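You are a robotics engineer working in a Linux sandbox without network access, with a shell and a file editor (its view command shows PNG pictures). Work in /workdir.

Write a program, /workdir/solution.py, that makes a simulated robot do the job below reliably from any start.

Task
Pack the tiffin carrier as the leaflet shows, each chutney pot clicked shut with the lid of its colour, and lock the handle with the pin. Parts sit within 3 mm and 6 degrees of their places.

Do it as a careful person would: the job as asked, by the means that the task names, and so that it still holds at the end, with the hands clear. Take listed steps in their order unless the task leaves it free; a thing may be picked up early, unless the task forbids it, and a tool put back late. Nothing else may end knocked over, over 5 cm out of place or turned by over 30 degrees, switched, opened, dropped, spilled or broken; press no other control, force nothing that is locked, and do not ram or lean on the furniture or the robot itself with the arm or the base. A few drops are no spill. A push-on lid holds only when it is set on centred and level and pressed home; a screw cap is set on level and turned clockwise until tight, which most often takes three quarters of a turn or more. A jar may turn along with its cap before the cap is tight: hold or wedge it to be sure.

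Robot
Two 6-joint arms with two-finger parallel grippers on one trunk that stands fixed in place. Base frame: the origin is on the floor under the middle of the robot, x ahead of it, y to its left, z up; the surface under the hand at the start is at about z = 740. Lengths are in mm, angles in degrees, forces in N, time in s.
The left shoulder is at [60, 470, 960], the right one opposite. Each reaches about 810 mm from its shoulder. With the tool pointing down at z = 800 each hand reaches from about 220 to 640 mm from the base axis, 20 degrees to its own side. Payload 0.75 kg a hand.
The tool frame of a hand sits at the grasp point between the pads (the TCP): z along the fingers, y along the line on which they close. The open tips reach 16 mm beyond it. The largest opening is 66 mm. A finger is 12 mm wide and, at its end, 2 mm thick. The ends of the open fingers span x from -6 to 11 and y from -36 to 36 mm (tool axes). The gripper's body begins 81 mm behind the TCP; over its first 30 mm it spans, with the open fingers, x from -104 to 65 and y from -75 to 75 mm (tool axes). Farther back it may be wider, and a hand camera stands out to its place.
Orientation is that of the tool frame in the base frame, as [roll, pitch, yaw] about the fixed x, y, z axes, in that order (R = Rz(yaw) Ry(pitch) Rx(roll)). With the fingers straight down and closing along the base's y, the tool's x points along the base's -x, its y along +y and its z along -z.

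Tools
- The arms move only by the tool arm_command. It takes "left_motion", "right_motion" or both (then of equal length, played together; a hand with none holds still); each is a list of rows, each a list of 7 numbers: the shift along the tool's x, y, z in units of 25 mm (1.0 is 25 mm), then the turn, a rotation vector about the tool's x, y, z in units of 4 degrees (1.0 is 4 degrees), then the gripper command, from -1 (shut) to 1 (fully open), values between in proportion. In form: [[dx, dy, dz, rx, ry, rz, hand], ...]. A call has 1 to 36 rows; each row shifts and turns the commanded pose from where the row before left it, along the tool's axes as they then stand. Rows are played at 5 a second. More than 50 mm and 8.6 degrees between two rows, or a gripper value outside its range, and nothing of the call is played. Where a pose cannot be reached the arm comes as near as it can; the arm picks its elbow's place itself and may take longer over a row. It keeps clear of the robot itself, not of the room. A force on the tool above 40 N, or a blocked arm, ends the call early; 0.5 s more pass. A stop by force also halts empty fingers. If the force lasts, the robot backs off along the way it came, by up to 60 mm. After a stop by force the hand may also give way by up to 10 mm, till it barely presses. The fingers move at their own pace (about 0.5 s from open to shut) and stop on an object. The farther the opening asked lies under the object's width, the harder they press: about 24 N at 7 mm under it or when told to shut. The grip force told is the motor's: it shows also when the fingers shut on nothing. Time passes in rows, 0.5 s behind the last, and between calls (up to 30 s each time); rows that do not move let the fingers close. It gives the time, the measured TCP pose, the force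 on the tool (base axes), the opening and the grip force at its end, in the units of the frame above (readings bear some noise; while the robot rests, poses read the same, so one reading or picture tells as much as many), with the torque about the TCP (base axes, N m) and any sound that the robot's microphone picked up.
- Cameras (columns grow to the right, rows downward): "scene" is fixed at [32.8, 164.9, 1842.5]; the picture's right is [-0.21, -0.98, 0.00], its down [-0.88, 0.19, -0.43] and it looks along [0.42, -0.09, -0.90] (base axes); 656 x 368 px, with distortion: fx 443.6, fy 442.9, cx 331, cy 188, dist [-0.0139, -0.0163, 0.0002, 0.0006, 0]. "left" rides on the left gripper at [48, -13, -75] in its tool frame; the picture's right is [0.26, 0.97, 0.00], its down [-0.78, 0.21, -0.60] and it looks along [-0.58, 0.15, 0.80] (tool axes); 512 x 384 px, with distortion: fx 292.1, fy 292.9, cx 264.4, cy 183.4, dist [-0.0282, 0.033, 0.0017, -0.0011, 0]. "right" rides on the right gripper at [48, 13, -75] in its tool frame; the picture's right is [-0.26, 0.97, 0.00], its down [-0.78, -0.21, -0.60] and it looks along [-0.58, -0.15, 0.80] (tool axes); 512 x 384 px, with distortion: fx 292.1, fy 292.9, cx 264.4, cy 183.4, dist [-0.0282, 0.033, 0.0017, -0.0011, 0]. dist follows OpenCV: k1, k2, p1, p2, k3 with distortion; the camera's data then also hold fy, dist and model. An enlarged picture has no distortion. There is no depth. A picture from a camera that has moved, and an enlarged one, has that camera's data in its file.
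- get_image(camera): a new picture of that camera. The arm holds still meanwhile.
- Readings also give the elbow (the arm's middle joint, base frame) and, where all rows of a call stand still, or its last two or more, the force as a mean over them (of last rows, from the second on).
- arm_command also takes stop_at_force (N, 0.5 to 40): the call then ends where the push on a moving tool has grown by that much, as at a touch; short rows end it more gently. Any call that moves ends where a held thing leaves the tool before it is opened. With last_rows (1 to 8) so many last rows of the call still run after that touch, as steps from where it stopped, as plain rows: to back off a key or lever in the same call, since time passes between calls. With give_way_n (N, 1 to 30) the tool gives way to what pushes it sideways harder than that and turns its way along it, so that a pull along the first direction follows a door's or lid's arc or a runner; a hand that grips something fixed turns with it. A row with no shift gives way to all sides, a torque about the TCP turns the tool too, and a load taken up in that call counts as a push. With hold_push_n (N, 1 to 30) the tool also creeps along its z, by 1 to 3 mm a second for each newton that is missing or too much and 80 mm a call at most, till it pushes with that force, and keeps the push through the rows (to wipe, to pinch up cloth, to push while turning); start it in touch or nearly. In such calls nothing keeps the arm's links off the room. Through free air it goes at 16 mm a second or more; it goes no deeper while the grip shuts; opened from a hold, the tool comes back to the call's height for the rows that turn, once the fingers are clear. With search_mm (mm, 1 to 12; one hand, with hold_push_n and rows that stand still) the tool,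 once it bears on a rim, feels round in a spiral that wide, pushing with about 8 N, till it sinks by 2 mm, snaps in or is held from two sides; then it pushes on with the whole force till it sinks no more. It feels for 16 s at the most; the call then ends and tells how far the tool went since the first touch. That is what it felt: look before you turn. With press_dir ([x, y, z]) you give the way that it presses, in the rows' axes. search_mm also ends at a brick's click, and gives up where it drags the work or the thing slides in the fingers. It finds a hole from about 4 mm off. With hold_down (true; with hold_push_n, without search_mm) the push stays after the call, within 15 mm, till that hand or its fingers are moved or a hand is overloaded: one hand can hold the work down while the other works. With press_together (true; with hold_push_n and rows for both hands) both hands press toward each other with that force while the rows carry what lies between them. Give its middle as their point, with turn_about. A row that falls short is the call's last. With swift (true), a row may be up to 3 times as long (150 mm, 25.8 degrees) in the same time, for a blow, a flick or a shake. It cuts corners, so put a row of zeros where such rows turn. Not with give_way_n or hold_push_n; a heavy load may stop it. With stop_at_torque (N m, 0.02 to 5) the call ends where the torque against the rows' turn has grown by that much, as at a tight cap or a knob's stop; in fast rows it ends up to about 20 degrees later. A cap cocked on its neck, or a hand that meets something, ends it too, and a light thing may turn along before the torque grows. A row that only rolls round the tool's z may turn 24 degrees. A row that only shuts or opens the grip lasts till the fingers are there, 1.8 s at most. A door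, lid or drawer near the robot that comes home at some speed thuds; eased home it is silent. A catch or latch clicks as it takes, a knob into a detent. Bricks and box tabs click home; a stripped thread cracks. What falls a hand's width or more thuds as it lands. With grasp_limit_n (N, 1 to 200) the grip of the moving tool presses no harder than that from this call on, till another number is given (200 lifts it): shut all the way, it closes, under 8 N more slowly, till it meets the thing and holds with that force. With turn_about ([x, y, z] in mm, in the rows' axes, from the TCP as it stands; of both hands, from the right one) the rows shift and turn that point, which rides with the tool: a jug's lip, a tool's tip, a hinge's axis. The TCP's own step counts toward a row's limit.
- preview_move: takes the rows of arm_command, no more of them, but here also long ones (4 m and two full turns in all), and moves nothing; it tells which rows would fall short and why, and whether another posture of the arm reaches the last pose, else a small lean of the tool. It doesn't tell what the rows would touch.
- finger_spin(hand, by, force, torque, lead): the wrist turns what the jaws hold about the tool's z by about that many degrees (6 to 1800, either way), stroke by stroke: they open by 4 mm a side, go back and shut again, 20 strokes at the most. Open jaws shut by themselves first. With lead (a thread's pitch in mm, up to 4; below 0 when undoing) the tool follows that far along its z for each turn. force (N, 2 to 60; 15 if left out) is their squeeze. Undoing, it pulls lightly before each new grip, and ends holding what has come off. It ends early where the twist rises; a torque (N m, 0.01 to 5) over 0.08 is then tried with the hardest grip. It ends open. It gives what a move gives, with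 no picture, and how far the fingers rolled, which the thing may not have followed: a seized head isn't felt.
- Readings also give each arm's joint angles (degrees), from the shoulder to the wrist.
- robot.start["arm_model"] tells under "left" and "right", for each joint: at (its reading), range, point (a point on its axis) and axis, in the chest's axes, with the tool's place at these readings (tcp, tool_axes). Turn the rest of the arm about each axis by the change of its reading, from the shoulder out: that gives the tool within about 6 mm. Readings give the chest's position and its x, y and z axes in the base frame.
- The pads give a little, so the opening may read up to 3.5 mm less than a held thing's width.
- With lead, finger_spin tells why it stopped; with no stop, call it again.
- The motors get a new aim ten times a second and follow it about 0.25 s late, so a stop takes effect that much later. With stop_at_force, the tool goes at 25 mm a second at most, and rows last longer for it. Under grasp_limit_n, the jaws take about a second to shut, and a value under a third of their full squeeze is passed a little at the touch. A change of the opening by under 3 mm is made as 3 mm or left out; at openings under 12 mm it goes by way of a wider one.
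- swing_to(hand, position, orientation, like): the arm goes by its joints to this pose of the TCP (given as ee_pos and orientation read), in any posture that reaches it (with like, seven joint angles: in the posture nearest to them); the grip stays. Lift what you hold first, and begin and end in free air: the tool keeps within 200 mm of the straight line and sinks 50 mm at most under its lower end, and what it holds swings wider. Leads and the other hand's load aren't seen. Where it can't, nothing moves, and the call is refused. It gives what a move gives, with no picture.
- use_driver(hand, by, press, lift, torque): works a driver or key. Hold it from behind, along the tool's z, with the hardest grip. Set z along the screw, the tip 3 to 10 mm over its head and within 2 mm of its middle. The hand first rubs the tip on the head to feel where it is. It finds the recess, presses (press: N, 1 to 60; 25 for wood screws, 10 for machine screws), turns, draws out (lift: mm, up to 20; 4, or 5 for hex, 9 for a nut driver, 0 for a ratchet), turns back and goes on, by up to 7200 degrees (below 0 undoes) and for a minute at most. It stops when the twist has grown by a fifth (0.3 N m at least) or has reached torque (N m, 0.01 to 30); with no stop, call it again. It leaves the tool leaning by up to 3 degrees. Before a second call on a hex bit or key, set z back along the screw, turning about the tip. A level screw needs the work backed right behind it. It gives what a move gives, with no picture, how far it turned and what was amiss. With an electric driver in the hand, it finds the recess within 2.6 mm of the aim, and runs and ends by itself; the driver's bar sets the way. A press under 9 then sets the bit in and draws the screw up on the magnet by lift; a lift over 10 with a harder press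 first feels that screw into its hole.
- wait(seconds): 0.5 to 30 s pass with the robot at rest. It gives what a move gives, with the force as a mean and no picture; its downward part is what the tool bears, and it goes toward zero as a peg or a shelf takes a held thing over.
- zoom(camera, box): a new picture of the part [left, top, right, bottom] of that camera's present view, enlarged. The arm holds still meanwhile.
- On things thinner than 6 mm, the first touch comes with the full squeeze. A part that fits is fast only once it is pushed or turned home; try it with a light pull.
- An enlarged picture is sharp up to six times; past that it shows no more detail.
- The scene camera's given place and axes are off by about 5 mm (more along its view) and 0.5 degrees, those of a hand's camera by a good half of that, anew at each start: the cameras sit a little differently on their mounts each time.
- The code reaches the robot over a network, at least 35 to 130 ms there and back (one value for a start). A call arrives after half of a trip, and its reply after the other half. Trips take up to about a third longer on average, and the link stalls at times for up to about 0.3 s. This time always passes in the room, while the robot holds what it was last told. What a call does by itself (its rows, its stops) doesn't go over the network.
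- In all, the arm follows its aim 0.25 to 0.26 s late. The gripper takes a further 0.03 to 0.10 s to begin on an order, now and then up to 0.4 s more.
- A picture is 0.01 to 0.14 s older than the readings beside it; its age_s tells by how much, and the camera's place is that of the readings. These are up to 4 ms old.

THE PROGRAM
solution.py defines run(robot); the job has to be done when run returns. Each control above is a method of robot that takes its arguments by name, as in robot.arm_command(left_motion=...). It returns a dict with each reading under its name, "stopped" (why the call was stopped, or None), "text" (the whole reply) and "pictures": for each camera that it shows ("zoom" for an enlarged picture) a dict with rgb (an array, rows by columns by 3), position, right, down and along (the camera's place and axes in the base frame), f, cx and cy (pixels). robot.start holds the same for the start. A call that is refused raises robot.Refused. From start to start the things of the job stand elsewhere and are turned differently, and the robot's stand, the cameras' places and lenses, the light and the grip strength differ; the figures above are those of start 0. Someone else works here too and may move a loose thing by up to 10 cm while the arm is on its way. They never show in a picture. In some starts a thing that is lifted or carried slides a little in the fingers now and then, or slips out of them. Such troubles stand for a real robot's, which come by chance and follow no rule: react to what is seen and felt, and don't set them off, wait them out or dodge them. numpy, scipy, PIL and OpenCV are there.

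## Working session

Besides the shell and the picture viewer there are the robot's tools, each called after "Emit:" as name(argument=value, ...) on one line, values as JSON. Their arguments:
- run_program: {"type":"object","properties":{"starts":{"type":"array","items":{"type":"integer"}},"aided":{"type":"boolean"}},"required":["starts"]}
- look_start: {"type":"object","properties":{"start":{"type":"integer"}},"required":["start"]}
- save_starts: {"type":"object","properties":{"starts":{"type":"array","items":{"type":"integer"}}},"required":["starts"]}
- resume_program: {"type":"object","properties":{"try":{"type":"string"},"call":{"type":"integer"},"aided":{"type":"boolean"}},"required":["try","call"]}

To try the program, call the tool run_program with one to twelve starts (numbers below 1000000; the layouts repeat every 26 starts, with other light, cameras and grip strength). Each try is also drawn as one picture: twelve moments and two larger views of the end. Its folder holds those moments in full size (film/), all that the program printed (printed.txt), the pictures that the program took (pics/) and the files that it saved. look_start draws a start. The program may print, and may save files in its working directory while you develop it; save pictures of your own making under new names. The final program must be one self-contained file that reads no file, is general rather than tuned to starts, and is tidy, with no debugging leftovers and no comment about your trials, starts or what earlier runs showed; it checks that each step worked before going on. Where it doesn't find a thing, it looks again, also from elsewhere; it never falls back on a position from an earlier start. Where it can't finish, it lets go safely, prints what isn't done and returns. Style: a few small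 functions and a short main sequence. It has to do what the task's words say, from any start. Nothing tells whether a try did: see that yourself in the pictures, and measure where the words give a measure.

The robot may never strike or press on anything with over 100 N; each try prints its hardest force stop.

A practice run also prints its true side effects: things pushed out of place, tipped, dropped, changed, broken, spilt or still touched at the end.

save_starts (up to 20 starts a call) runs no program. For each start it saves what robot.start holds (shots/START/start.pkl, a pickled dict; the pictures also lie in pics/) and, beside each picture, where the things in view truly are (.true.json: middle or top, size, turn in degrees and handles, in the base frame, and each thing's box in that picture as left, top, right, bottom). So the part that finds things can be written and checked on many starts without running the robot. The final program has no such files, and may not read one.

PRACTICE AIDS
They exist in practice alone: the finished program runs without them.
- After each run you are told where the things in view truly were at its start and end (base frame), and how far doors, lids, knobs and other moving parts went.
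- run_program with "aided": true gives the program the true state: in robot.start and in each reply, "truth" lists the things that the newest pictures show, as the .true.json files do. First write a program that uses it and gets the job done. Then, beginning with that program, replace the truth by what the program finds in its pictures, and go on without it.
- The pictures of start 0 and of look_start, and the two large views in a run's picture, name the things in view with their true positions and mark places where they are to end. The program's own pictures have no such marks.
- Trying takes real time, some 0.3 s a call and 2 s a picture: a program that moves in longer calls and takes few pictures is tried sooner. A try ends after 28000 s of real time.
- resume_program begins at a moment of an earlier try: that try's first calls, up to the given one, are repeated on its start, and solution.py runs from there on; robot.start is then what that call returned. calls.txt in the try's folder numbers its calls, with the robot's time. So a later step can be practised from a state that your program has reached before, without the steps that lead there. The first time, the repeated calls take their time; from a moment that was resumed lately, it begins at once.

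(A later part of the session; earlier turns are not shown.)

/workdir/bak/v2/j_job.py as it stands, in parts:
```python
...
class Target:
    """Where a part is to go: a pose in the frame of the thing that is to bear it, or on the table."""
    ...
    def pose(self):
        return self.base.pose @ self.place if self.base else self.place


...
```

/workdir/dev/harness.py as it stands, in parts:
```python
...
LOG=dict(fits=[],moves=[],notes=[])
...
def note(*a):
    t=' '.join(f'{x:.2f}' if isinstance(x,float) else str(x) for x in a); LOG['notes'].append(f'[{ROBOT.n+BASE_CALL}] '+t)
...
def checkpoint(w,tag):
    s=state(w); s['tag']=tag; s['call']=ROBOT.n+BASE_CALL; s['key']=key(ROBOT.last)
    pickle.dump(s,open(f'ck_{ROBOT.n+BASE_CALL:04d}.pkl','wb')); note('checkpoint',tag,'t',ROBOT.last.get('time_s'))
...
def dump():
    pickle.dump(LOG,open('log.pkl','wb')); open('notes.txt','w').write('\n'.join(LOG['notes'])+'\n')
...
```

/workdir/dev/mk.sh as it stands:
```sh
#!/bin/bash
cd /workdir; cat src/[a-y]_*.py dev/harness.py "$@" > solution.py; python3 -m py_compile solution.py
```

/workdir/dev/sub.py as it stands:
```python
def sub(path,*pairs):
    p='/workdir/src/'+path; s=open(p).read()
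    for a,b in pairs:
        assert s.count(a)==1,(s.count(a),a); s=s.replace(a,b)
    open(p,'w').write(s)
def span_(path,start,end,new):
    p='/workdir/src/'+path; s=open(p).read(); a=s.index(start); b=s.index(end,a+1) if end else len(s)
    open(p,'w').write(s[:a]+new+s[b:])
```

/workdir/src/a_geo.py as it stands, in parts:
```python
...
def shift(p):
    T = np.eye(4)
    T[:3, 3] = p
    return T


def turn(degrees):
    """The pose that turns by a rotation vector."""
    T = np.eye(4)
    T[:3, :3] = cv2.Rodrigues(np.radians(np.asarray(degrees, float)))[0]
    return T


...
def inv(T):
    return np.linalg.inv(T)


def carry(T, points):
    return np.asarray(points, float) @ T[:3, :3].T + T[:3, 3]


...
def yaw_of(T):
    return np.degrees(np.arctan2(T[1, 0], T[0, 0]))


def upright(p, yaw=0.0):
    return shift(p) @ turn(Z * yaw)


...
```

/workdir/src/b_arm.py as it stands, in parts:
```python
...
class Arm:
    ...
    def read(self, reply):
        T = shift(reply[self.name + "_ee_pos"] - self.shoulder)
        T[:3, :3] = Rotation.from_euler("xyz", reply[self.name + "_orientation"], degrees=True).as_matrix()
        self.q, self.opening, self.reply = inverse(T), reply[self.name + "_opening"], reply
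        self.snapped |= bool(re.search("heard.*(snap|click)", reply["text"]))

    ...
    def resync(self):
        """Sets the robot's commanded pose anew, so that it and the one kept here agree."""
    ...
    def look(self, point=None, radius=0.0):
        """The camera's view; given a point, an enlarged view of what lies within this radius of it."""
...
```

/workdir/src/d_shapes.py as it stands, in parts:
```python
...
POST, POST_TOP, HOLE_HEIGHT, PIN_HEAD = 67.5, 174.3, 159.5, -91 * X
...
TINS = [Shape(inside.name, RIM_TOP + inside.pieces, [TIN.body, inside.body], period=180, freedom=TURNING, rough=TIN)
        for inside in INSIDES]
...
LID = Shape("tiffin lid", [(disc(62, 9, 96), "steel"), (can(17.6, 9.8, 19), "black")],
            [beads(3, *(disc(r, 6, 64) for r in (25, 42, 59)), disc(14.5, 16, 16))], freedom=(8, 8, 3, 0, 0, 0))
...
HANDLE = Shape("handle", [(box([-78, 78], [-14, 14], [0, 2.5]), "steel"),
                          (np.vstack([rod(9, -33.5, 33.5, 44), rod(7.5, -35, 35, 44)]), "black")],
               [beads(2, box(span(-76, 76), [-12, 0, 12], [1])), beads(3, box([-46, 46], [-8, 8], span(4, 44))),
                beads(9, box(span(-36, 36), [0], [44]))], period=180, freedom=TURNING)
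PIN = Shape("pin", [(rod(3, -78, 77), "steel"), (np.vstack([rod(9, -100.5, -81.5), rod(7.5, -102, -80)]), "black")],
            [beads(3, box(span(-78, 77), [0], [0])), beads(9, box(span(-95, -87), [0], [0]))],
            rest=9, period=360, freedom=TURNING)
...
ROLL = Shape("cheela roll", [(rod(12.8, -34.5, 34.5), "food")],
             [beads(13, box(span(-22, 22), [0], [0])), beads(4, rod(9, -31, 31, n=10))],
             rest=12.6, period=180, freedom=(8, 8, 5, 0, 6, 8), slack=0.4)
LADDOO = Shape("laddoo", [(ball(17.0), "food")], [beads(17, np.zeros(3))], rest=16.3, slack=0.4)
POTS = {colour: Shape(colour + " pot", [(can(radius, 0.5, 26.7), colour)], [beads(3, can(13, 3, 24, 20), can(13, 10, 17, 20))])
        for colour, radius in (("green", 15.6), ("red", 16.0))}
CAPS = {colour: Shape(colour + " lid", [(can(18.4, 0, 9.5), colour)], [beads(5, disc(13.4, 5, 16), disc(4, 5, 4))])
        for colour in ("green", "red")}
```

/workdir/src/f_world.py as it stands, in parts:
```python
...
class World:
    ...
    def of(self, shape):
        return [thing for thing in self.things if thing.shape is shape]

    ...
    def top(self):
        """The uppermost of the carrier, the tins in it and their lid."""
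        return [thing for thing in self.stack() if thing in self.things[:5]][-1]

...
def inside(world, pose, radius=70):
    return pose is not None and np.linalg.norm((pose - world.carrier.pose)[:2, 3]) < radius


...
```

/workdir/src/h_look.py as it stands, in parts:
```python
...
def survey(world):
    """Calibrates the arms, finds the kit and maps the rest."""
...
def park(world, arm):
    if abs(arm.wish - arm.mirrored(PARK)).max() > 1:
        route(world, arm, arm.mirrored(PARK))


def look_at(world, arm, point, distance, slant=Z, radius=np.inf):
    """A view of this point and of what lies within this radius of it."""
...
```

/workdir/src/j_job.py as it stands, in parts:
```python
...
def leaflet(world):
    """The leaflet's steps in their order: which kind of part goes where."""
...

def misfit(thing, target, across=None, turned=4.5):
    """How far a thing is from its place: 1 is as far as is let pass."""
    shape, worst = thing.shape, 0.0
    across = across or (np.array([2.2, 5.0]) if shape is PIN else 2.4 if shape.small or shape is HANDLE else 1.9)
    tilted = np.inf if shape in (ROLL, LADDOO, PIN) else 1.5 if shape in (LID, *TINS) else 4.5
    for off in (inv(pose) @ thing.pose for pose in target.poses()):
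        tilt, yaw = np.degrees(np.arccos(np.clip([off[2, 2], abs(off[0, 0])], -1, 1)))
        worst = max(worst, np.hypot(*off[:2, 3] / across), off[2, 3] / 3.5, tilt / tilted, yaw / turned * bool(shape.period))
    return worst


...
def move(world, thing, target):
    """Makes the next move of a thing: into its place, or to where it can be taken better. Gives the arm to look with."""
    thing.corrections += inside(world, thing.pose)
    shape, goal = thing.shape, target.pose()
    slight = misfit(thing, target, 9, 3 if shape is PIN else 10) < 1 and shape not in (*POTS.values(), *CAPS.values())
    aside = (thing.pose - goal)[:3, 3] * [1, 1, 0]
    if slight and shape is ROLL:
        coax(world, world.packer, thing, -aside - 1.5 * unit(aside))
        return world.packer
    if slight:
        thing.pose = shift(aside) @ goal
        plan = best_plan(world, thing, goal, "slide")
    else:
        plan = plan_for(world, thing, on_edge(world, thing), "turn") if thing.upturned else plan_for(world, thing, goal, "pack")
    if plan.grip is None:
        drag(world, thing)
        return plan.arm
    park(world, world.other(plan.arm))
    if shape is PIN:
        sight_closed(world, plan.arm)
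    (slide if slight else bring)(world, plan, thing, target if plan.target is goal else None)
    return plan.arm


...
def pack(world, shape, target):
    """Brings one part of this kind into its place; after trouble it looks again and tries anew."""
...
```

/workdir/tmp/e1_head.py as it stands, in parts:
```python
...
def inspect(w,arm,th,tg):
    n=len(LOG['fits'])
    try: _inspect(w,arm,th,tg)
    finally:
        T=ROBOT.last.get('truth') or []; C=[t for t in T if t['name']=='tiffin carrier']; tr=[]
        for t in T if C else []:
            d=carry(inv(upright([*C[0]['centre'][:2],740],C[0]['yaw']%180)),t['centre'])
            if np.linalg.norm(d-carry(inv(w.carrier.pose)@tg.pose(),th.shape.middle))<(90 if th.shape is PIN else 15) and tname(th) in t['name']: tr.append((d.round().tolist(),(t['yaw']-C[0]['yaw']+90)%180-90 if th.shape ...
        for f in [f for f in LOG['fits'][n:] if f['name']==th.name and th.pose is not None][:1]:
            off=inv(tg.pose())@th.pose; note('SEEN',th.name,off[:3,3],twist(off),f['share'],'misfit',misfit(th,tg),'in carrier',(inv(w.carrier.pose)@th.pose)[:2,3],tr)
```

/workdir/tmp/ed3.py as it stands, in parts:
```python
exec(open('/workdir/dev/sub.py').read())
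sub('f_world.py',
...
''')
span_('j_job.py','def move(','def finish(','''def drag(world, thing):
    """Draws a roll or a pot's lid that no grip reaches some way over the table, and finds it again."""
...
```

```bash
cd /workdir && cat > tmp/p1.py <<'P'
exec(open('/workdir/dev/sub.py').read())
sub('j_job.py',
('''def misfit(thing, target, across=None, turned=4.5):''','''def misfit(thing, target, across=None, turned=4.5, tilted=None):'''),
('''    tilted = np.inf if shape in (ROLL, LADDOO, PIN) else 1.5 if shape in (LID, *TINS) else 4.5
''','''    tilted = tilted or (np.inf if shape in (ROLL, LADDOO, PIN) else 1.5 if shape in (LID, *TINS) else 4.5)
'''),
('''    """Makes the next move of a thing: into its place, or to where it can be taken better. Gives the arm to look with."""
    thing.corrections += inside(world, thing.pose)
    shape, goal = thing.shape, target.pose()
    slight = misfit(thing, target, 9, 3 if shape is PIN else 10) < 1 and shape not in (*POTS.values(), *CAPS.values())
    aside = (thing.pose - goal)[:3, 3] * [1, 1, 0]
''','''    """Makes the next move of a thing: into its place, or to where it can be taken better. Gives the arm to look with.

    A tin that rides on the rim beneath it is first slid toward its low side, so that it drops in.
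    """
    thing.corrections += inside(world, thing.pose)
    shape, goal = thing.shape, target.pose()
    riding = shape in TINS and thing.corrections < 3
    slight = misfit(thing, target, 9, 3 if shape is PIN else 10, 6 * riding) < 1 and shape not in (*POTS.values(), *CAPS.values())
    aside = ((thing.pose - goal)[:3, 3] - 30 * riding * thing.pose[:3, 2]) * [1, 1, 0]
'''))
P
python3 tmp/p1.py
cat > dev/e9.py <<'P'
BIAS=[np.zeros(3)]; _creep=creep
def creep(shape): return _creep(shape)-BIAS[0]
_put=put
def put(w,arm,tg):
    try: _put(w,arm,tg)
    finally: BIAS[0]=np.zeros(3)
def truths(w,tag):
    T=ROBOT.get_image(camera='scene').get('truth') or []
    C=[t for t in T if t['name']=='tiffin carrier']
    if C:
        F=inv(upright([*C[0]['centre'][:2],740],yaw_of(w.carrier.pose)))
        note('TRUE',tag,C[0]['centre'],C[0]['yaw'],[(t['name'][:9],d.round(1).tolist(),t['tilt']) for t in T for d in [carry(F,t['centre'])] if np.hypot(*d[:2])<25 and t is not C[0]])
_inspect2=inspect
def inspect(w,arm,th,tg):
    if th.shape is PIN:
        look_at(w,arm,carry(tg.pose(),0.7*PIN_HEAD),240); arm.look(carry(tg.pose(),[-78,0,2]),32); note('CLOSE',arm.name)
        LOG.setdefault('close',[]).append(dict(n=ROBOT.n,arm=arm.name))
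    _inspect2(w,arm,th,tg)
    if th.shape is PIN: LOG['close'][-1].update(C=w.carrier.pose,P=th.pose,H=w.handle.pose,L=w.top().pose,cal=arm.calibration,tint=arm.tint)
    if th.shape is PIN or th.shape in TINS: truths(w,th.name)
def experiment(w,tag):
    if not tag: survey(w); checkpoint(w,'survey')
    WATCH[0]=True; rng=np.random.default_rng(int(w.carrier.pose[0,3]*10))
    for shape,tg in leaflet(w):
        if shape in (*TINS,LID,HANDLE,PIN) and not w.of(shape)[0].packed:
            if shape in TINS:
                BIAS[0]=w.carrier.pose[:3,:3]@turn(Z*rng.uniform(-35,35))[:3,:3]@Y*rng.uniform(3.5,5)*rng.choice([-1,1]); note('BIAS',shape.name,BIAS[0])
            pack(w,shape,tg); w.packer.resync(); checkpoint(w,shape.name); dump()
    pin=w.of(PIN)[0]
    for x in (-4,1):
        pin.packed,pin.corrections=False,0; note('TRIAL',x); pack(w,PIN,Target(shift([x,0,HOLE_HEIGHT]),w.carrier)); dump()
    for a in w.arms: park(w,a)
    note('DONE',ROBOT.last.get('time_s'))
P
dev/mk.sh tmp/e1_head.py dev/e9.py && grep -n "slight\|riding" src/j_job.py
```

```text
103:    riding = shape in TINS and thing.corrections < 3
104:    slight = misfit(thing, target, 9, 3 if shape is PIN else 10, 6 * riding) < 1 and shape not in (*POTS.values(), *CAPS.values())
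105:    aside = ((thing.pose - goal)[:3, 3] - 30 * riding * thing.pose[:3, 2]) * [1, 1, 0]
106:    if slight and shape is ROLL:
109:    if slight:
120:    (slide if slight else bring)(world, plan, thing, target if plan.target is goal else None)
```

Emit:
run_program(starts=[214,220,208,213,228,216], aided=true)

```text
start 214: the program ran to its end; ended at 1488 s after 484 calls; force stops 0; side effects: none; picture: runs/042_start214/film.png
truly, at the start (base frame, mm): tiffin carrier middle [482.0, 139.0, 827.0], turned -90.0 degrees; ribbed tin middle [345.0, 326.0, 764.0], turned -54.0 degrees; three well tin middle [370.0, 518.0, 764.0], turned -88.0 degrees; quartered tin middle [692.0, 412.0, 764.0], turned -7.0 degrees; cheela roll middle [320.0, -330.0, 753.0], turned -10.0 degrees; cheela roll middle [421.0, -164.0, 761.0], turned -38.0 degrees; cheela roll middle [505.0, -180.0, 761.0], turned -7.0 degrees; laddoo middle [326.0, -254.0, 764.0], turned -91.0 degrees; laddoo middle [430.0, -332.0, 756.0], turned -67.0 degrees; laddoo middle [445.0, -66.0, 756.0], turned 78.0 degrees; laddoo middle [610.0, -211.0, 756.0], turned -93.0 degrees; green chutney pot middle [330.0, -60.0, 753.0], turned -80.0 degrees; red chutney pot middle [388.0, -38.0, 753.0], turned -78.0 degrees; green chutney pot middle [457.0, 13.0, 753.0], turned 84.0 degrees; tiffin lid middle [518.0, 302.0, 749.0], turned -90.0 degrees; carrying handle middle [360.0, 109.0, 786.0], turned -90.0 degrees
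truly, at the end (base frame, mm): tiffin carrier middle [485.0, 137.0, 827.0], turned -87.0 degrees; ribbed tin middle [484.0, 137.0, 770.0], turned -87.0 degrees; three well tin middle [485.0, 138.0, 812.0], turned 94.0 degrees; quartered tin middle [484.0, 137.0, 854.0], turned -87.0 degrees; cheela roll middle [320.0, -330.0, 753.0], turned -10.0 degrees; cheela roll middle [421.0, -164.0, 761.0], turned -38.0 degrees; cheela roll middle [505.0, -180.0, 761.0], turned -7.0 degrees; laddoo middle [326.0, -254.0, 764.0], turned -91.0 degrees; laddoo middle [430.0, -332.0, 756.0], turned -67.0 degrees; laddoo middle [445.0, -66.0, 756.0], turned 78.0 degrees; laddoo middle [610.0, -211.0, 756.0], turned -93.0 degrees; green chutney pot middle [330.0, -60.0, 753.0], turned -80.0 degrees; red chutney pot middle [388.0, -38.0, 753.0], turned -78.0 degrees; green chutney pot middle [457.0, 13.0, 753.0], turned 84.0 degrees; tiffin lid middle [485.0, 138.0, 881.0], turned -36.0 degrees; carrying handle middle [486.0, 137.0, 917.0], turned -87.0 degrees
calls 484 real 1481 cpu 50

start 220: the program ran to its end; ended at 1219 s after 619 calls; force stops 0; side effects: tf tin0 on the floor; picture: runs/042_start220/film.png
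truly, at the start (base frame, mm): tiffin carrier middle [539.0, 135.0, 827.0], turned -85.0 degrees; ribbed tin middle [414.0, 309.0, 764.0], turned -87.0 degrees; three well tin middle [389.0, 516.0, 764.0], turned -94.0 degrees; quartered tin middle [700.0, 499.0, 764.0], turned 80.0 degrees; cheela roll middle [431.0, -166.0, 761.0], turned 122.0 degrees; cheela roll middle [501.0, 13.0, 753.0], turned 13.0 degrees; cheela roll middle [544.0, -146.0, 761.0], turned -40.0 degrees; laddoo middle [385.0, -260.0, 764.0], turned -90.0 degrees; laddoo middle [672.0, -320.0, 756.0], turned -147.0 degrees; laddoo middle [728.0, -212.0, 756.0], turned -110.0 degrees; laddoo middle [644.0, -199.0, 756.0], turned 121.0 degrees; green chutney pot middle [472.0, -334.0, 753.0], turned 68.0 degrees; red chutney pot middle [444.0, -42.0, 753.0], turned 1.0 degrees; green chutney pot middle [350.0, -60.0, 753.0], turned -156.0 degrees; tiffin lid middle [569.0, 325.0, 749.0], turned -88.0 degrees; carrying handle middle [410.0, 109.0, 786.0], turned -90.0 degrees
truly, at the end (base frame, mm): tiffin carrier middle [539.0, 135.0, 827.0], turned -85.0 degrees; ribbed tin middle [-215.0, -204.0, 46.0], turned -152.0 degrees; three well tin middle [389.0, 516.0, 764.0], turned -94.0 degrees; quartered tin middle [700.0, 499.0, 764.0], turned 80.0 degrees; cheela roll middle [431.0, -166.0, 761.0], turned 122.0 degrees; cheela roll middle [501.0, 13.0, 753.0], turned 13.0 degrees; cheela roll middle [544.0, -146.0, 761.0], turned -40.0 degrees; laddoo middle [385.0, -260.0, 764.0], turned -90.0 degrees; laddoo middle [672.0, -320.0, 756.0], turned -147.0 degrees; laddoo middle [728.0, -212.0, 756.0], turned -110.0 degrees; laddoo middle [644.0, -199.0, 756.0], turned 121.0 degrees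; green chutney pot middle [472.0, -334.0, 753.0], turned 68.0 degrees; red chutney pot middle [444.0, -42.0, 753.0], turned 1.0 degrees; green chutney pot middle [350.0, -60.0, 753.0], turned -156.0 degrees; tiffin lid middle [569.0, 325.0, 749.0], turned -88.0 degrees; carrying handle middle [410.0, 109.0, 786.0], turned -90.0 degrees
EXC the ribbed tin could not be packed
calls 619 real 1010 cpu 77

start 208: the program ran to its end; ended at 10798 s after 2841 calls; force stops 0; side effects: none; picture: runs/042_start208/film.png
truly, at the start (base frame, mm): tiffin carrier middle [545.0, 80.0, 827.0], turned -90.0 degrees; ribbed tin middle [397.0, 255.0, 764.0], turned 171.0 degrees; three well tin middle [407.0, 454.0, 764.0], turned -120.0 degrees; quartered tin middle [625.0, 411.0, 764.0], turned -175.0 degrees; cheela roll middle [712.0, -301.0, 753.0], turned -41.0 degrees; cheela roll middle [521.0, -383.0, 753.0], turned 14.0 degrees; cheela roll middle [503.0, -182.0, 761.0], turned -91.0 degrees; laddoo middle [385.0, -310.0, 764.0], turned -90.0 degrees; laddoo middle [330.0, -128.0, 756.0], turned -4.0 degrees; laddoo middle [555.0, -310.0, 764.0], turned -90.0 degrees; laddoo middle [562.0, -226.0, 764.0], turned -90.0 degrees; green chutney pot middle [493.0, -45.0, 753.0], turned 96.0 degrees; red chutney pot middle [408.0, -68.0, 753.0], turned 149.0 degrees; green chutney pot middle [317.0, -278.0, 753.0], turned 2.0 degrees; tiffin lid middle [562.0, 246.0, 749.0], turned -87.0 degrees; carrying handle middle [410.0, 59.0, 786.0], turned -90.0 degrees
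truly, at the end (base frame, mm): tiffin carrier middle [518.0, 77.0, 827.0], turned -98.0 degrees; ribbed tin middle [519.0, 77.0, 770.0], turned -98.0 degrees; three well tin middle [519.0, 79.0, 812.0], turned 82.0 degrees; quartered tin middle [519.0, 80.0, 854.0], turned -98.0 degrees; cheela roll middle [503.0, -182.0, 761.0], turned -91.0 degrees; laddoo middle [385.0, -310.0, 764.0], turned -90.0 degrees; laddoo middle [330.0, -128.0, 756.0], turned -4.0 degrees; laddoo middle [555.0, -310.0, 764.0], turned -90.0 degrees; green chutney pot middle [493.0, -45.0, 753.0], turned 96.0 degrees; red chutney pot middle [408.0, -68.0, 753.0], turned 149.0 degrees; green chutney pot middle [317.0, -278.0, 753.0], turned 2.0 degrees; tiffin lid middle [520.0, 81.0, 881.0], turned -74.0 degrees; carrying handle middle [502.0, 75.0, 918.0], turned -89.0 degrees; tiffin pin middle [506.0, 73.0, 902.0], turned 2.0 degrees; red pot lid middle [520.0, -106.0, 745.0], turned -101.0 degrees; green pot lid middle [574.0, -34.0, 745.0], turned -105.0 degrees
EXC the pin could not be packed
calls 2841 real 12553 cpu 321

start 213: the program ran to its end; ended at 2471 s after 1238 calls; force stops 0; side effects: none; picture: runs/042_start213/film.png
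truly, at the start (base frame, mm): tiffin carrier middle [507.0, 126.0, 827.0], turned -95.0 degrees; ribbed tin middle [362.0, 327.0, 764.0], turned 0.0 degrees; three well tin middle [361.0, 506.0, 764.0], turned 115.0 degrees; quartered tin middle [617.0, 501.0, 764.0], turned -151.0 degrees; cheela roll middle [508.0, -5.0, 753.0], turned 136.0 degrees; cheela roll middle [394.0, -155.0, 761.0], turned -145.0 degrees; cheela roll middle [492.0, -100.0, 757.0], turned 139.0 degrees; laddoo middle [688.0, -167.0, 756.0], turned -34.0 degrees; laddoo middle [556.0, -345.0, 756.0], turned 48.0 degrees; laddoo middle [577.0, -258.0, 756.0], turned 180.0 degrees; laddoo middle [512.0, -176.0, 764.0], turned -90.0 degrees; green chutney pot middle [411.0, -23.0, 753.0], turned 80.0 degrees; red chutney pot middle [597.0, -170.0, 753.0], turned 149.0 degrees; green chutney pot middle [340.0, -83.0, 753.0], turned -98.0 degrees; tiffin lid middle [518.0, 302.0, 749.0], turned -90.0 degrees; carrying handle middle [361.0, 105.0, 786.0], turned -104.0 degrees
truly, at the end (base frame, mm): tiffin carrier middle [508.0, 125.0, 827.0], turned -94.0 degrees; ribbed tin middle [509.0, 125.0, 770.0], turned -94.0 degrees; three well tin middle [509.0, 126.0, 819.0], turned 85.0 degrees; quartered tin middle [617.0, 501.0, 764.0], turned -151.0 degrees; cheela roll middle [394.0, -155.0, 761.0], turned -145.0 degrees; laddoo middle [688.0, -167.0, 756.0], turned -34.0 degrees; laddoo middle [556.0, -345.0, 756.0], turned 48.0 degrees; laddoo middle [577.0, -258.0, 756.0], turned 180.0 degrees; laddoo middle [512.0, -176.0, 764.0], turned -90.0 degrees; green chutney pot middle [411.0, -23.0, 753.0], turned 80.0 degrees; red chutney pot middle [597.0, -170.0, 753.0], turned 149.0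 degrees; green chutney pot middle [340.0, -83.0, 753.0], turned -98.0 degrees; tiffin lid middle [518.0, 302.0, 749.0], turned -90.0 degrees; carrying handle middle [361.0, 105.0, 786.0], turned -104.0 degrees; tiffin pin middle [313.0, 116.0, 763.0], turned -14.0 degrees; red pot lid middle [337.0, -24.0, 745.0], turned -87.0 degrees
EXC the three-well tin could not be packed
calls 1238 real 1640 cpu 111

start 228: the program ran to its end; ended at 1663 s after 529 calls; force stops 0; side effects: none; picture: runs/042_start228/film.png
truly, at the start (base frame, mm): tiffin carrier middle [502.0, 133.0, 827.0], turned -88.0 degrees; ribbed tin middle [349.0, 337.0, 764.0], turned -77.0 degrees; three well tin middle [358.0, 535.0, 764.0], turned -175.0 degrees; quartered tin middle [649.0, 482.0, 764.0], turned -125.0 degrees; cheela roll middle [282.0, -96.0, 753.0], turned -158.0 degrees; cheela roll middle [311.0, -269.0, 761.0], turned 3.0 degrees; cheela roll middle [399.0, -344.0, 753.0], turned 180.0 degrees; laddoo middle [305.0, -55.0, 756.0], turned -34.0 degrees; laddoo middle [667.0, -185.0, 756.0], turned 158.0 degrees; laddoo middle [505.0, -260.0, 764.0], turned -90.0 degrees; laddoo middle [512.0, -176.0, 764.0], turned -90.0 degrees; green chutney pot middle [608.0, -204.0, 753.0], turned 90.0 degrees; red chutney pot middle [504.0, 15.0, 753.0], turned 16.0 degrees; green chutney pot middle [426.0, -72.0, 753.0], turned -98.0 degrees; tiffin lid middle [518.0, 302.0, 749.0], turned -90.0 degrees; carrying handle middle [360.0, 109.0, 786.0], turned -90.0 degrees
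truly, at the end (base frame, mm): tiffin carrier middle [497.0, 132.0, 827.0], turned -84.0 degrees; ribbed tin middle [496.0, 132.0, 770.0], turned -84.0 degrees; three well tin middle [496.0, 132.0, 812.0], turned 96.0 degrees; quartered tin middle [496.0, 132.0, 854.0], turned -84.0 degrees; cheela roll middle [282.0, -96.0, 753.0], turned -158.0 degrees; cheela roll middle [311.0, -269.0, 761.0], turned 3.0 degrees; cheela roll middle [399.0, -344.0, 753.0], turned 180.0 degrees; laddoo middle [305.0, -55.0, 756.0], turned -34.0 degrees; laddoo middle [667.0, -185.0, 756.0], turned 158.0 degrees; laddoo middle [505.0, -260.0, 764.0], turned -90.0 degrees; laddoo middle [512.0, -176.0, 764.0], turned -90.0 degrees; green chutney pot middle [608.0, -204.0, 753.0], turned 90.0 degrees; red chutney pot middle [504.0, 15.0, 753.0], turned 16.0 degrees; green chutney pot middle [426.0, -72.0, 753.0], turned -98.0 degrees; tiffin lid middle [497.0, 133.0, 882.0], turned 5.0 degrees; carrying handle middle [496.0, 133.0, 918.0], turned -84.0 degrees
calls 529 real 1575 cpu 56

start 216: the program ran to its end; ended at 1213 s after 428 calls; force stops 0; side effects: none; picture: runs/042_start216/film.png
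truly, at the start (base frame, mm): tiffin carrier middle [479.0, 241.0, 827.0], turned -94.0 degrees; ribbed tin middle [356.0, 415.0, 764.0], turned -87.0 degrees; three well tin middle [362.0, 628.0, 764.0], turned -91.0 degrees; quartered tin middle [549.0, 579.0, 764.0], turned 91.0 degrees; cheela roll middle [362.0, -251.0, 753.0], turned 36.0 degrees; cheela roll middle [403.0, -145.0, 761.0], turned -170.0 degrees; cheela roll middle [469.0, -82.0, 761.0], turned 19.0 degrees; laddoo middle [305.0, -165.0, 764.0], turned -91.0 degrees; laddoo middle [529.0, 16.0, 756.0], turned 174.0 degrees; laddoo middle [475.0, -169.0, 764.0], turned -91.0 degrees; laddoo middle [458.0, 26.0, 756.0], turned 111.0 degrees; green chutney pot middle [394.0, 21.0, 753.0], turned -89.0 degrees; red chutney pot middle [340.0, 63.0, 753.0], turned -104.0 degrees; green chutney pot middle [273.0, 26.0, 753.0], turned -32.0 degrees; tiffin lid middle [518.0, 402.0, 749.0], turned -90.0 degrees; carrying handle middle [344.0, 216.0, 786.0], turned -87.0 degrees
truly, at the end (base frame, mm): tiffin carrier middle [470.0, 233.0, 827.0], turned -91.0 degrees; ribbed tin middle [470.0, 232.0, 770.0], turned -91.0 degrees; three well tin middle [469.0, 232.0, 812.0], turned 88.0 degrees; quartered tin middle [469.0, 232.0, 854.0], turned -92.0 degrees; cheela roll middle [362.0, -251.0, 753.0], turned 36.0 degrees; cheela roll middle [403.0, -145.0, 761.0], turned -170.0 degrees; cheela roll middle [469.0, -82.0, 761.0], turned 19.0 degrees; laddoo middle [305.0, -165.0, 764.0], turned -91.0 degrees; laddoo middle [529.0, 16.0, 756.0], turned 174.0 degrees; laddoo middle [475.0, -169.0, 764.0], turned -91.0 degrees; laddoo middle [458.0, 26.0, 756.0], turned 111.0 degrees; green chutney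 pot middle [394.0, 21.0, 753.0], turned -89.0 degrees; red chutney pot middle [340.0, 63.0, 753.0], turned -104.0 degrees; green chutney pot middle [273.0, 26.0, 753.0], turned -32.0 degrees; tiffin lid middle [469.0, 232.0, 881.0], turned -112.0 degrees; carrying handle middle [469.0, 233.0, 917.0], turned -92.0 degrees
calls 428 real 1161 cpu 48
```

```bash
cd /workdir && cp bak/final_e.py solution.py && for s in 214 228 216 213; do echo "== $s"; grep -E "BIAS|SLIDE|TRUE|PRINT|seat|FOUND|lower calls|PLAN" runs/042_start$s/notes.txt | cut -c1-230 | head -60; done
```

```text
== 214
[69] BIAS ribbed tin [ 4.3  2.2 -0. ]
[69] PLAN ribbed tin left 0.05 l0 t0 d0 [337.2 328.1 739.6] -> [476.7 143.8 746.1]
[107]   lower calls 19 [-4.1 -2.3 -0.2]
[116]   seat [-0.1  1.1  0. ] [ 0.   0.3 -0. ]
[117] TRUE ribbed tin [484.0, 139.0, 827.0] -89.00 [('ribbed ti', [1.0, -0.0, 30.0], 0)]
[118] BIAS three-well tin [-3.7 -1.   0. ]
[118] PLAN three-well tin left 0.05 l0 t0 d0 [359.6 520.4 740.2] -> [477.9 143.4 788.1]
[149]   lower calls 9 [ 0.9  1.3 -0. ]
[158]   seat [-1.5  1.4  0. ] [ 0.2  0.1 -0. ]
[159] TRUE three-well tin [484.0, 139.0, 827.0] -89.00 [('ribbed ti', [1.0, 1.0, 30.0], 0), ('three wel', [1.1, 2.0, 72.0], 0)]
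[159] SLIDE three-well tin [0.9 1.4 0. ]
[181]   seat [-1.3  0.4  0. ] [ 0.1 -0.   0. ]
[182] TRUE three-well tin [483.0, 139.0, 827.0] -89.00 [('ribbed ti', [0.0, 0.0, 30.0], 0), ('three wel', [0.0, 1.0, 72.0], 0)]
[183] BIAS quartered tin [-3.5  1.6  0. ]
[183] PLAN quartered tin left 0.26 l10 t0 d0 [682.3 418.1 740. ] -> [477.2 143.1 830. ]
[212]   lower calls 9 [2.2 2.2 0.9]
[221]   seat [-1.7  2.6  0. ] [-0.4 -0.  -0. ]
[222] TRUE quartered tin [483.0, 139.0, 827.0] -88.00 [('ribbed ti', [1.0, -0.1, 30.0], 0), ('three wel', [2.1, 0.9, 72.0], 0), ('quartered', [2.1, 0.9, 114.0], 0)]
[222] SLIDE quartered tin [2.4 0.8 0. ]
[243]   seat [-1.7  0.6  0. ] [-0.2 -0.1 -0. ]
[244] TRUE quartered tin [483.0, 139.0, 827.0] -88.00 [('ribbed ti', [0.1, 1.0, 30.0], 0), ('three wel', [1.0, -0.1, 72.0], 0), ('quartered', [0.1, 1.0, 114.0], 0)]
[245] PLAN tiffin lid left 0.05 l-5 t0 d0 [510.  306.8 740. ] -> [477.2 143.  872.1]
[268]   lower calls 2 [-0.1  1.3 -0.9]
[277]   seat [-0.4  0.8  0. ] [-3.9  0.4  0. ]
[278] PLAN handle left 0.05 l-5 t10 d0 [354.6 112.4 761.9] -> [477.6 143.5 891.1]
[304]   lower calls 6 [-0.6 -0.6 -2.9]
[311] PLAN pin right 0.14 l15 t0 d0 [305.  122.9 764.2] -> [478.1 143.  899.9]
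[375] PRINT the pin missed a hole
[428] TRUE pin [485.0, 137.0, 827.0] -87.00 [('ribbed ti', [0.1, 1.0, 30.0], 0), ('three wel', [1.0, -0.1, 72.0], 0), ('quartered', [0.1, 1.0, 114.0], 0), ('tiffin li', [1.0, -0.1, 141.0], 0), ('carrying ', [-0.1, -1.0, 177.0], 0)
[432] SLIDE pin [5.3 1.7 0. ]
[455] TRUE pin [485.0, 137.0, 827.0] -87.00 [('ribbed ti', [0.1, 1.0, 30.0], 0), ('three wel', [1.0, -0.1, 72.0], 0), ('quartered', [0.1, 1.0, 114.0], 0), ('tiffin li', [1.0, -0.1, 141.0], 0), ('carrying ', [-0.1, -1.0, 177.0], 0)
[458] SLIDE pin [-3.8  2.9  0. ]
[483] TRUE pin [485.0, 137.0, 827.0] -87.00 [('ribbed ti', [0.1, 1.0, 30.0], 0), ('three wel', [1.0, -0.1, 72.0], 0), ('quartered', [0.1, 1.0, 114.0], 0), ('tiffin li', [1.0, -0.1, 141.0], 0), ('carrying ', [-0.1, -1.0, 177.0], 0)
== 228
[69] BIAS ribbed tin [ 4.3 -1.2 -0. ]
[69] PLAN ribbed tin left 0.05 l0 t0 d0 [348.  337.9 740.1] -> [501.  135.4 746.2]
[136]   lower calls 48 [ 5.1 -2.9 23.6]
[136] PRINT the ribbed tin does not go down into its place
[155] FOUND ribbed tin upturned False [340.2 344.3 740.7] [([342.0, 343.0, 764.0], 0)]
[164] PLAN ribbed tin left 0.05 l0 t0 d0 [340.2 344.3 740.7] -> [496.  136.5 746.8]
[194]   lower calls 9 [-0.2  0.5 -0.2]
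[203]   seat [ 0.5 -0.7  0. ] [ 0.3  0.3 -0. ]
[204] TRUE ribbed tin [497.0, 134.0, 827.0] -85.00 [('ribbed ti', [-1.0, 0.1, 30.0], 0)]
[205] BIAS three-well tin [-4.   0.8  0. ]
[205] PLAN three-well tin left 0.05 l0 t0 d0 [356.4 536.  740.2] -> [496.3 136.  788.8]
[230]   lower calls 6 [1.6 0.7 0.3]
[239]   seat [-1.1  0.9  0. ] [ 0.2  0.  -0. ]
[240] TRUE three-well tin [497.0, 134.0, 827.0] -85.00 [('ribbed ti', [1.0, -0.1, 30.0], 0), ('three wel', [1.1, 0.9, 72.0], 0)]
[240] SLIDE three-well tin [1.4 1.4 0. ]
[261]   seat [-0.9 -0.3  0. ] [ 0.2  0.1 -0. ]
[262] TRUE three-well tin [497.0, 134.0, 827.0] -85.00 [('ribbed ti', [1.0, -0.1, 30.0], 0), ('three wel', [0.1, 1.0, 72.0], 0)]
[263] BIAS quartered tin [ 3.3 -1.3 -0. ]
[263] PLAN quartered tin left 0.07 l0 t0 d0 [647.4 483.1 739.8] -> [496.  136.4 830.6]
[289]   lower calls 5 [-2.  -2.7  1.1]
[298]   seat [ 0.3 -1.6  0. ] [-2.   1.5  0. ]
[299] TRUE quartered tin [497.0, 134.0, 827.0] -84.00 [('ribbed ti', [-1.0, 0.1, 30.0], 0), ('three wel', [-2.0, 0.2, 72.0], 0), ('quartered', [-3.1, -0.7, 116.0], 3)]
[299] SLIDE quartered tin [-2.4 -1.7  0. ]
[326]   seat [-1.5  0.3  0. ] [-0.1 -0.1  0. ]
[327] TRUE quartered tin [496.0, 134.0, 827.0] -85.00 [('ribbed ti', [0.0, 0.0, 30.0], 0), ('three wel', [0.1, 1.0, 72.0], 0), ('quartered', [0.1, 1.0, 114.0], 0)]
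[328] PLAN tiffin lid left 0.06 l-5 t0 d0 [516.5 303.8 739.9] -> [495.5 135.6 874.7]
[350]   lower calls 3 [-0.6  1.  -1.7]
[359]   seat [-1.4  1.1  0. ] [ 0.2 -1.  -0. ]
[360] PLAN handle left 0.06 l0 t10 d0 [359.1 110.7 762. ] -> [496.6 135.6 893.7]
[385]   lower calls 5 [-0.2 -1.4 -1.3]
[392] PLAN pin right 0.13 l15 t0 d0 [309.5 121.9 764.5] -> [496.5 135.8 900.4]
[476] TRUE pin [497.0, 132.0, 827.0] -84.00 [('ribbed ti', [0.1, 1.0, 30.0], 0), ('three wel', [0.1, 1.0, 72.0], 0), ('quartered', [0.1, 1.0, 114.0], 0), ('tiffin li', [1.0, -0.1, 142.0], 0), ('carrying ', [1.1, 0.9, 178.0], 0)]
[480] SLIDE pin [4.3 0.9 0. ]
[503] TRUE pin [497.0, 132.0, 827.0] -84.00 [('ribbed ti', [0.1, 1.0, 30.0], 0), ('three wel', [0.1, 1.0, 72.0], 0), ('quartered', [0.1, 1.0, 114.0], 0), ('tiffin li', [1.0, -0.1, 142.0], 0), ('carrying ', [1.1, 0.9, 178.0], 0)]
[506] SLIDE pin [-3.1  1.   0. ]
[528] TRUE pin [497.0, 132.0, 827.0] -84.00 [('ribbed ti', [0.1, 1.0, 30.0], 0), ('three wel', [0.1, 1.0, 72.0], 0), ('quartered', [0.1, 1.0, 114.0], 0), ('tiffin li', [1.0, -0.1, 142.0], 0), ('carrying ', [1.1, 0.9, 178.0], 0)]
== 216
[69] BIAS ribbed tin [-3.5 -0.6  0. ]
[69] PLAN ribbed tin left 0.06 l0 t0 d0 [356.1 415.2 740. ] -> [479.9 242.9 746.1]
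[94]   lower calls 6 [ 0.8  1.5 -0.1]
[106]   seat [-0.3 -1.1  0. ] [ 0.1  0.3 -0. ]
[107] TRUE ribbed tin [470.0, 233.0, 827.0] -90.00 [('ribbed ti', [-1.0, 0.0, 30.0], 0)]
[108] BIAS three-well tin [-3.5  1.2  0. ]
[108] PLAN three-well tin left 0.05 l0 t0 d0 [360.3 628.3 740.2] -> [470.9 234.8 788.2]
[135]   lower calls 5 [1.3 0.8 2.2]
[144]   seat [1.5 2.9 0. ] [ 0.3 -3.6  0. ]
[145] TRUE three-well tin [470.0, 233.0, 827.0] -90.00 [('ribbed ti', [0.0, 1.0, 30.0], 0), ('three wel', [3.0, 1.0, 74.0], 4)]
[145] SLIDE three-well tin [ 5.3 -1.6  0. ]
[169]   seat [-0.9 -1.7  0. ] [ 0.1  0.  -0. ]
[170] TRUE three-well tin [469.0, 233.0, 827.0] -90.00 [('ribbed ti', [-1.0, 0.0, 30.0], 0), ('three wel', [-2.0, 1.0, 72.0], 0)]
[171] BIAS quartered tin [ 3.8 -2.  -0. ]
[171] PLAN quartered tin left 0.06 l0 t0 d0 [547.2 581.  739.8] -> [469.9 233.8 831.5]
[199]   lower calls 4 [-0.5  0.1 -1.3]
[208]   seat [-0.5 -2.6  0. ] [-0.3 -0.   0. ]
[209] TRUE quartered tin [470.0, 233.0, 827.0] -91.00 [('ribbed ti', [-1.0, -0.0, 30.0], 0), ('three wel', [-2.0, -0.0, 72.0], 0), ('quartered', [-2.0, -0.0, 114.0], 0)]
[209] SLIDE quartered tin [-1.7 -0.2  0. ]
[230]   seat [-1.6 -1.1  0. ] [-0.3 -0.1  0. ]
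[231] TRUE quartered tin [470.0, 233.0, 827.0] -91.00 [('ribbed ti', [-1.0, -0.0, 30.0], 0), ('three wel', [-1.0, 1.0, 72.0], 0), ('quartered', [-1.0, 1.0, 114.0], 0)]
[232] PLAN tiffin lid left 0.04 l-5 t0 d0 [517.5 404.4 740. ] -> [470.5 234.5 872.5]
[254]   lower calls 3 [-0.8  0.6 -0.8]
[263]   seat [-1.  -0.5  0. ] [-3.5 -0.4  0. ]
[264] PLAN handle left 0.05 l-5 t10 d0 [344.9 217.2 761.8] -> [471.2 235.2 891.5]
[294]   lower calls 11 [-0.4 -0.2 -2.7]
[301] PLAN pin right 0.51 l20 t0 d0 [294.4 225.5 764.5] -> [470.5 235.  899.7]
[368] TRUE pin [470.0, 233.0, 827.0] -91.00 [('ribbed ti', [-1.0, -0.0, 30.0], 0), ('three wel', [-1.0, 1.0, 72.0], 0), ('quartered', [-1.0, 1.0, 114.0], 0), ('tiffin li', [-1.0, 1.0, 141.0], 0), ('carrying ', [1.0, 1.0, 177.0], 0
[372] SLIDE pin [ 4.1 -0.4  0. ]
[399] TRUE pin [470.0, 233.0, 827.0] -91.00 [('ribbed ti', [-1.0, -0.0, 30.0], 0), ('three wel', [-1.0, 1.0, 72.0], 0), ('quartered', [-1.0, 1.0, 114.0], 0), ('tiffin li', [-1.0, 1.0, 141.0], 0), ('carrying ', [1.0, 1.0, 177.0], 0
[402] SLIDE pin [-4.5  0.6  0. ]
[427] TRUE pin [470.0, 233.0, 827.0] -91.00 [('ribbed ti', [-1.0, -0.0, 30.0], 0), ('three wel', [-1.0, 1.0, 72.0], 0), ('quartered', [-1.0, 1.0, 114.0], 0), ('tiffin li', [-1.0, 1.0, 141.0], 0), ('carrying ', [-0.0, 1.0, 177.0], 
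== 213
[69] BIAS ribbed tin [ 3.6  1.6 -0. ]
[69] PLAN ribbed tin left 0.05 l0 t0 d0 [357.1 326.  739.8] -> [502.4 127.2 746.1]
[96]   lower calls 7 [-1.8 -0.5 -0.7]
[105]   seat [0.9 0.9 0. ] [ 0.   0.4 -0. ]
[106] TRUE ribbed tin [508.0, 126.0, 827.0] -95.00 [('ribbed ti', [1.1, -0.9, 30.0], 0)]
[107] BIAS three-well tin [ 4.4 -0.9 -0. ]
[107] PLAN three-well tin left 0.06 l0 t0 d0 [355.8 505.4 740.2] -> [504.2 127.3 788.1]
[136]   lower calls 9 [-5.2 -3.2  0.7]
[142] PRINT the three-well tin is not to be seen in its place
[220] FOUND three-well tin upturned False None [([509.0, 126.0, 819.0], 25)]
[298] PRINT the carrier is not in sight
[376] FOUND three-well tin upturned False None [([509.0, 126.0, 819.0], 25)]
[454] PRINT the carrier is not in sight
[532] FOUND three-well tin upturned False None [([509.0, 126.0, 819.0], 25)]
[610] PRINT the carrier is not in sight
[689] FOUND three-well tin upturned False None [([509.0, 126.0, 819.0], 25)]
[767] PRINT the carrier is not in sight
[846] FOUND three-well tin upturned False None [([509.0, 126.0, 819.0], 25)]
[924] PRINT the carrier is not in sight
[1003] FOUND three-well tin upturned False None [([509.0, 126.0, 819.0], 25)]
[1081] PRINT the carrier is not in sight
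[1160] FOUND three-well tin upturned False None [([509.0, 126.0, 819.0], 25)]
[1238] PRINT the carrier is not in sight
[1238] PRINT EXC the three-well tin could not be packed
```

```bash
cd /workdir && echo == 220; head -50 runs/042_start220/notes.txt | cut -c1-200; echo == 208;  grep -E "BIAS|SLIDE|TRUE|PRINT|seat|FOUND|lower calls|PLAN" runs/042_start208/notes.txt | cut -c1-230 | head -50
```

```text
== 220
[69] checkpoint survey t 130.30
[69] BIAS ribbed tin [ 3.9  1.  -0. ]
[69] PLAN ribbed tin left 0.06 l0 t0 d0 [416.  307.7 740.2] -> [539.4 134.  746.2]
[73]   fit#0 ribbed tin hand 0.86 [1.  0.4 1.2] [0.  0.  0.1]
[76]   fit#1 ribbed tin hand 0.81 [1.5 0.6 0.9] [ 0.   0.  -0.1]
[78]   jaws 0.00 -> 2.90 F 26.60 miss [ 0.1 -1.   0.2] [ 0.1 -0.8  0.2]
[81]   fit#2 ribbed tin hand 0.60 [-0.2 -1.1  1.8] [ 1.4 -0.8 -0.2]
[81]   fit#3 ribbed tin hand 0.29 [-0.2 -0.4  0.8] [ 1.6 -4.2 -0.3]
[81]   fit#4 ribbed tin hand 0.03 [-0.1  0.  -0.1] [0.  0.7 0.1]
[81]   fit#5 ribbed tin hand 0.06 [-0.   0.1 -0.4] [-1.2  0.3  0. ]
[81]   fit#6 ribbed tin hand 0.10 [-0.2  0.1 -0.4] [-0.5  1.8  0.2]
[81]   fit#7 ribbed tin hand 0.12 [-0.2  0.1 -0.4] [-1.1  1.6  0.3]
[81]   fit#8 ribbed tin hand 0.27 [-0.1 -0.2  0.3] [ 0.8 -0.4  0. ]
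[81]   fit#9 ribbed tin hand 0.15 [-0.3 -0.3  1. ] [ 3.6 -0.1  0.3]
[81]   fit#10 ribbed tin hand 0.02 [ 0.2 -0.   0.1] [-0.1 -1.5 -0.2]
[81]   fit#11 ribbed tin hand 0.06 [ 0.1 -0.   0.1] [-0.2 -0.8 -0.1]
[81]   fit#12 ribbed tin hand 0.03 [ 0. -0.  0.] [-0.  -0.4 -0. ]
[81]   fit#13 ribbed tin hand 0.31 [-0.3 -0.4  0.3] [-1.9  1.6  0.4]
[81]   fit#14 ribbed tin hand 0.32 [ 0.9 -0.3  0.5] [ 0.6 -0.9 -0.5]
[81]   fit#15 ribbed tin hand 0.49 [ 0.1 -1.2  1.6] [ 1.8 -0.1 -0.4]
[81]   fit#16 ribbed tin hand 0.11 [-0.3 -0.2  0.8] [ 4.4  1.6 -0.2]
[81]   fit#17 ribbed tin hand 0.00 [ 0.3 -0.1  0.3] [ 0.2 -2.4 -0.3]
[81]   fit#18 ribbed tin hand 0.45 [-0.2 -0.1 -0.3] [-3.2  6.3  1.1]
[81]   fit#19 ribbed tin hand 0.56 [ 2.4 -0.6  1.1] [-2.3  6.1  0.7]
[81]   fit#20 ribbed tin hand 0.46 [ 0.1 -0.3  0.2] [-0.5 -0.4 -0. ]
[81]   fit#21 ribbed tin hand 0.46 [-0.  -0.3  0.4] [ 0.4 -7.7 -1.2]
[81]   fit#22 ribbed tin hand 0.11 [ 0.1 -0.2  0.6] [ 2.4  0.6 -0.4]
[81]   fit#23 ribbed tin hand 0.14 [-1.5 -0.1  0.4] [2.7 0.1 0.6]
[81]   fit#24 ribbed tin hand 0.08 [ 0.2  0.  -0.1] [-1.  -1.4 -0.3]
[81]   fit#25 ribbed tin hand 0.06 [-0.1  0.1 -0.4] [-1.2  0.5  0.1]
[81]   fit#26 ribbed tin hand 0.06 [-0.2  0.1 -0.4] [-1.2  1.7  0.3]
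[81]   fit#27 ribbed tin hand 0.14 [-0.2  0.2 -0.9] [-2.6  0.4  0.5]
[81]   fit#28 ribbed tin hand 0.16 [-0.9  0.   0.2] [2.5 2.2 1. ]
[81]   fit#29 ribbed tin hand 0.22 [-0.6 -0.3  1.1] [4.3 0.1 0.7]
[81]   fit#30 ribbed tin hand 0.02 [-0.3  0.1 -0.1] [0.1 2.1 0.3]
[81]   fit#31 ribbed tin hand 0.03 [ 0.1 -0.   0. ] [-0.1 -0.7 -0.1]
[81]   fit#32 ribbed tin hand 0.03 [-0.2  0.  -0.2] [0.1 2.  0.1]
[81]   fit#33 ribbed tin hand 0.33 [-1.7 -0.2  0.4] [0.7 8.2 2. ]
[81]   fit#34 ribbed tin hand 0.62 [ 0.2 -1.3  1.9] [0.9 6.5 1. ]
[81]   fit#35 ribbed tin hand 0.60 [-0.2 -1.1  1.8] [ 1.4 -0.8 -0.2]
[81]   fit#36 ribbed tin hand 0.16 [-0.1 -0.5  1.2] [ 3.7 -1.9 -0.6]
[81]   fit#37 ribbed tin hand 0.04 [ 0.5 -0.4  1. ] [ 2.  -0.7 -0.3]
[81]   fit#38 ribbed tin hand 0.69 [-1.8 -0.7  0.3] [-1.3 15.1  2.2]
[81]   fit#39 ribbed tin hand 0.71 [-1.1 -0.7  0.5] [-1.1  7.3  1.2]
[81]   fit#40 ribbed tin hand 0.76 [-0.1 -0.6  0.8] [-1.  -0.3  0.3]
[81]   fit#41 ribbed tin hand 0.67 [ 0.3 -0.2  0.5] [-0.3 -8.  -0.8]
[81]   fit#42 ribbed tin hand 0.10 [-0.1 -0.   0.1] [ 1.   0.5 -0.1]
[81]   fit#43 ribbed tin hand 0.07 [ 0.  -0.3  0.5] [ 0.3 -3.9 -0.3]
[81]   fit#44 ribbed tin hand 0.03 [-0.2  0.1 -0.1] [0.2 1.5 0.2]
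[81]   fit#45 ribbed tin hand 0.03 [ 0.2 -0.   0. ] [-0.6 -1.7 -0.2]
== 208
[69] BIAS ribbed tin [-3.7 -0.6  0. ]
[69] PLAN ribbed tin left 0.16 l-5 t0 d0 [389.9 255.9 740. ] -> [538.1  82.2 746.1]
[94]   lower calls 5 [0.7 2.  1.1]
[106]   seat [-0.5  0.7  0. ] [ 0.4  0.7 -0. ]
[107] TRUE ribbed tin [520.0, 99.0, 827.0] -92.00 [('ribbed ti', [1.0, 0.0, 30.0], 0)]
[108] BIAS three-well tin [-4.4  0.8  0. ]
[108] PLAN three-well tin left 0.06 l0 t0 d0 [400.1 455.4 740.1] -> [513.1 101.3 788.1]
[136]   lower calls 8 [2.  1.5 0. ]
[145]   seat [-1.1  1.9  0. ] [-0.   0.1 -0. ]
[146] TRUE three-well tin [520.0, 99.0, 827.0] -92.00 [('ribbed ti', [1.0, 1.0, 30.0], 0), ('three wel', [1.9, 2.1, 72.0], 0)]
[146] SLIDE three-well tin [1.6 0.9 0. ]
[169]   seat [-0.8  0.5  0. ] [-0.1  0.1 -0. ]
[170] TRUE three-well tin [519.0, 99.0, 827.0] -92.00 [('ribbed ti', [1.0, 0.0, 30.0], 0), ('three wel', [-0.0, 1.0, 72.0], 0)]
[171] BIAS quartered tin [ 3.3  1.4 -0. ]
[171] PLAN quartered tin left 0.08 l0 t0 d0 [617.1 412.4 739.9] -> [512.4 101.1 830.1]
[201]   lower calls 7 [-2.4 -2.  -0.6]
[210]   seat [ 1.  -0.3  0. ] [ 0.3  0.  -0. ]
[211] TRUE quartered tin [519.0, 99.0, 827.0] -92.00 [('ribbed ti', [0.0, 0.0, 30.0], 0), ('three wel', [0.0, -1.0, 72.0], 0), ('quartered', [0.1, -2.0, 114.0], 0)]
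[211] SLIDE quartered tin [-0.5 -1.4  0. ]
[236]   seat [-1.1  0.4  0. ] [-0.3 -0.1  0. ]
[237] TRUE quartered tin [519.0, 99.0, 827.0] -92.00 [('ribbed ti', [0.0, 0.0, 30.0], 0), ('three wel', [0.0, 0.0, 72.0], 0), ('quartered', [0.0, 0.0, 114.0], 0)]
[238] PLAN tiffin lid left 0.09 l10 t0 d0 [554.4 247.5 739.9] -> [512.  101.  871.7]
[262]   lower calls 4 [-0.6  0.6 -0.1]
[271]   seat [-0.2  0.1  0. ] [-4.2  0.5  0. ]
[272] PLAN handle left 0.09 l0 t20 d0 [403.2  61.  761.6] -> [512.3 101.3 890.7]
[332]   lower calls 41 [-1.8 -4.3 18.8]
[332] PRINT the handle does not go down into its place
[352] FOUND handle upturned False [402.3  58.7 760.5] [([409.0, 57.0, 786.0], 0)]
[361] PLAN handle left 0.09 l0 t20 d0 [402.3  58.7 760.5] -> [511.7 101.7 890.7]
[416]   lower calls 34 [ -6.3 -13.3   4.5]
[422] SLIDE handle [-1.9  2.4  0. ]
[443] SLIDE handle [-1.5  2.4  0. ]
[468] SLIDE handle [-3.7 -1.6  0. ]
[491] SLIDE handle [-4.3  0.   0. ]
[514] PLAN pin right 0.24 l15 t0 d0 [353.9  72.5 764.4] -> [512.2 104.8 900. ]
[561] PRINT the pin missed a hole
[585] PRINT the pin missed a hole
[616] PRINT the pin missed a hole
[646] PRINT the pin missed a hole
[675] PRINT the pin missed a hole
[702] PRINT the pin missed a hole
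[734] PRINT the pin missed a hole
[764] PRINT the pin missed a hole
[770] PRINT the pin does not find the holes
[788] FOUND pin upturned False [353.2  74.3 761.5] []
[797] PLAN pin right 0.24 l15 t0 d0 [353.2  74.3 761.5] -> [511.1 105.3 899.4]
[842] PRINT the pin missed a hole
[875] PRINT the pin missed a hole
[902] PRINT the pin missed a hole
[935] PRINT the pin missed a hole
```

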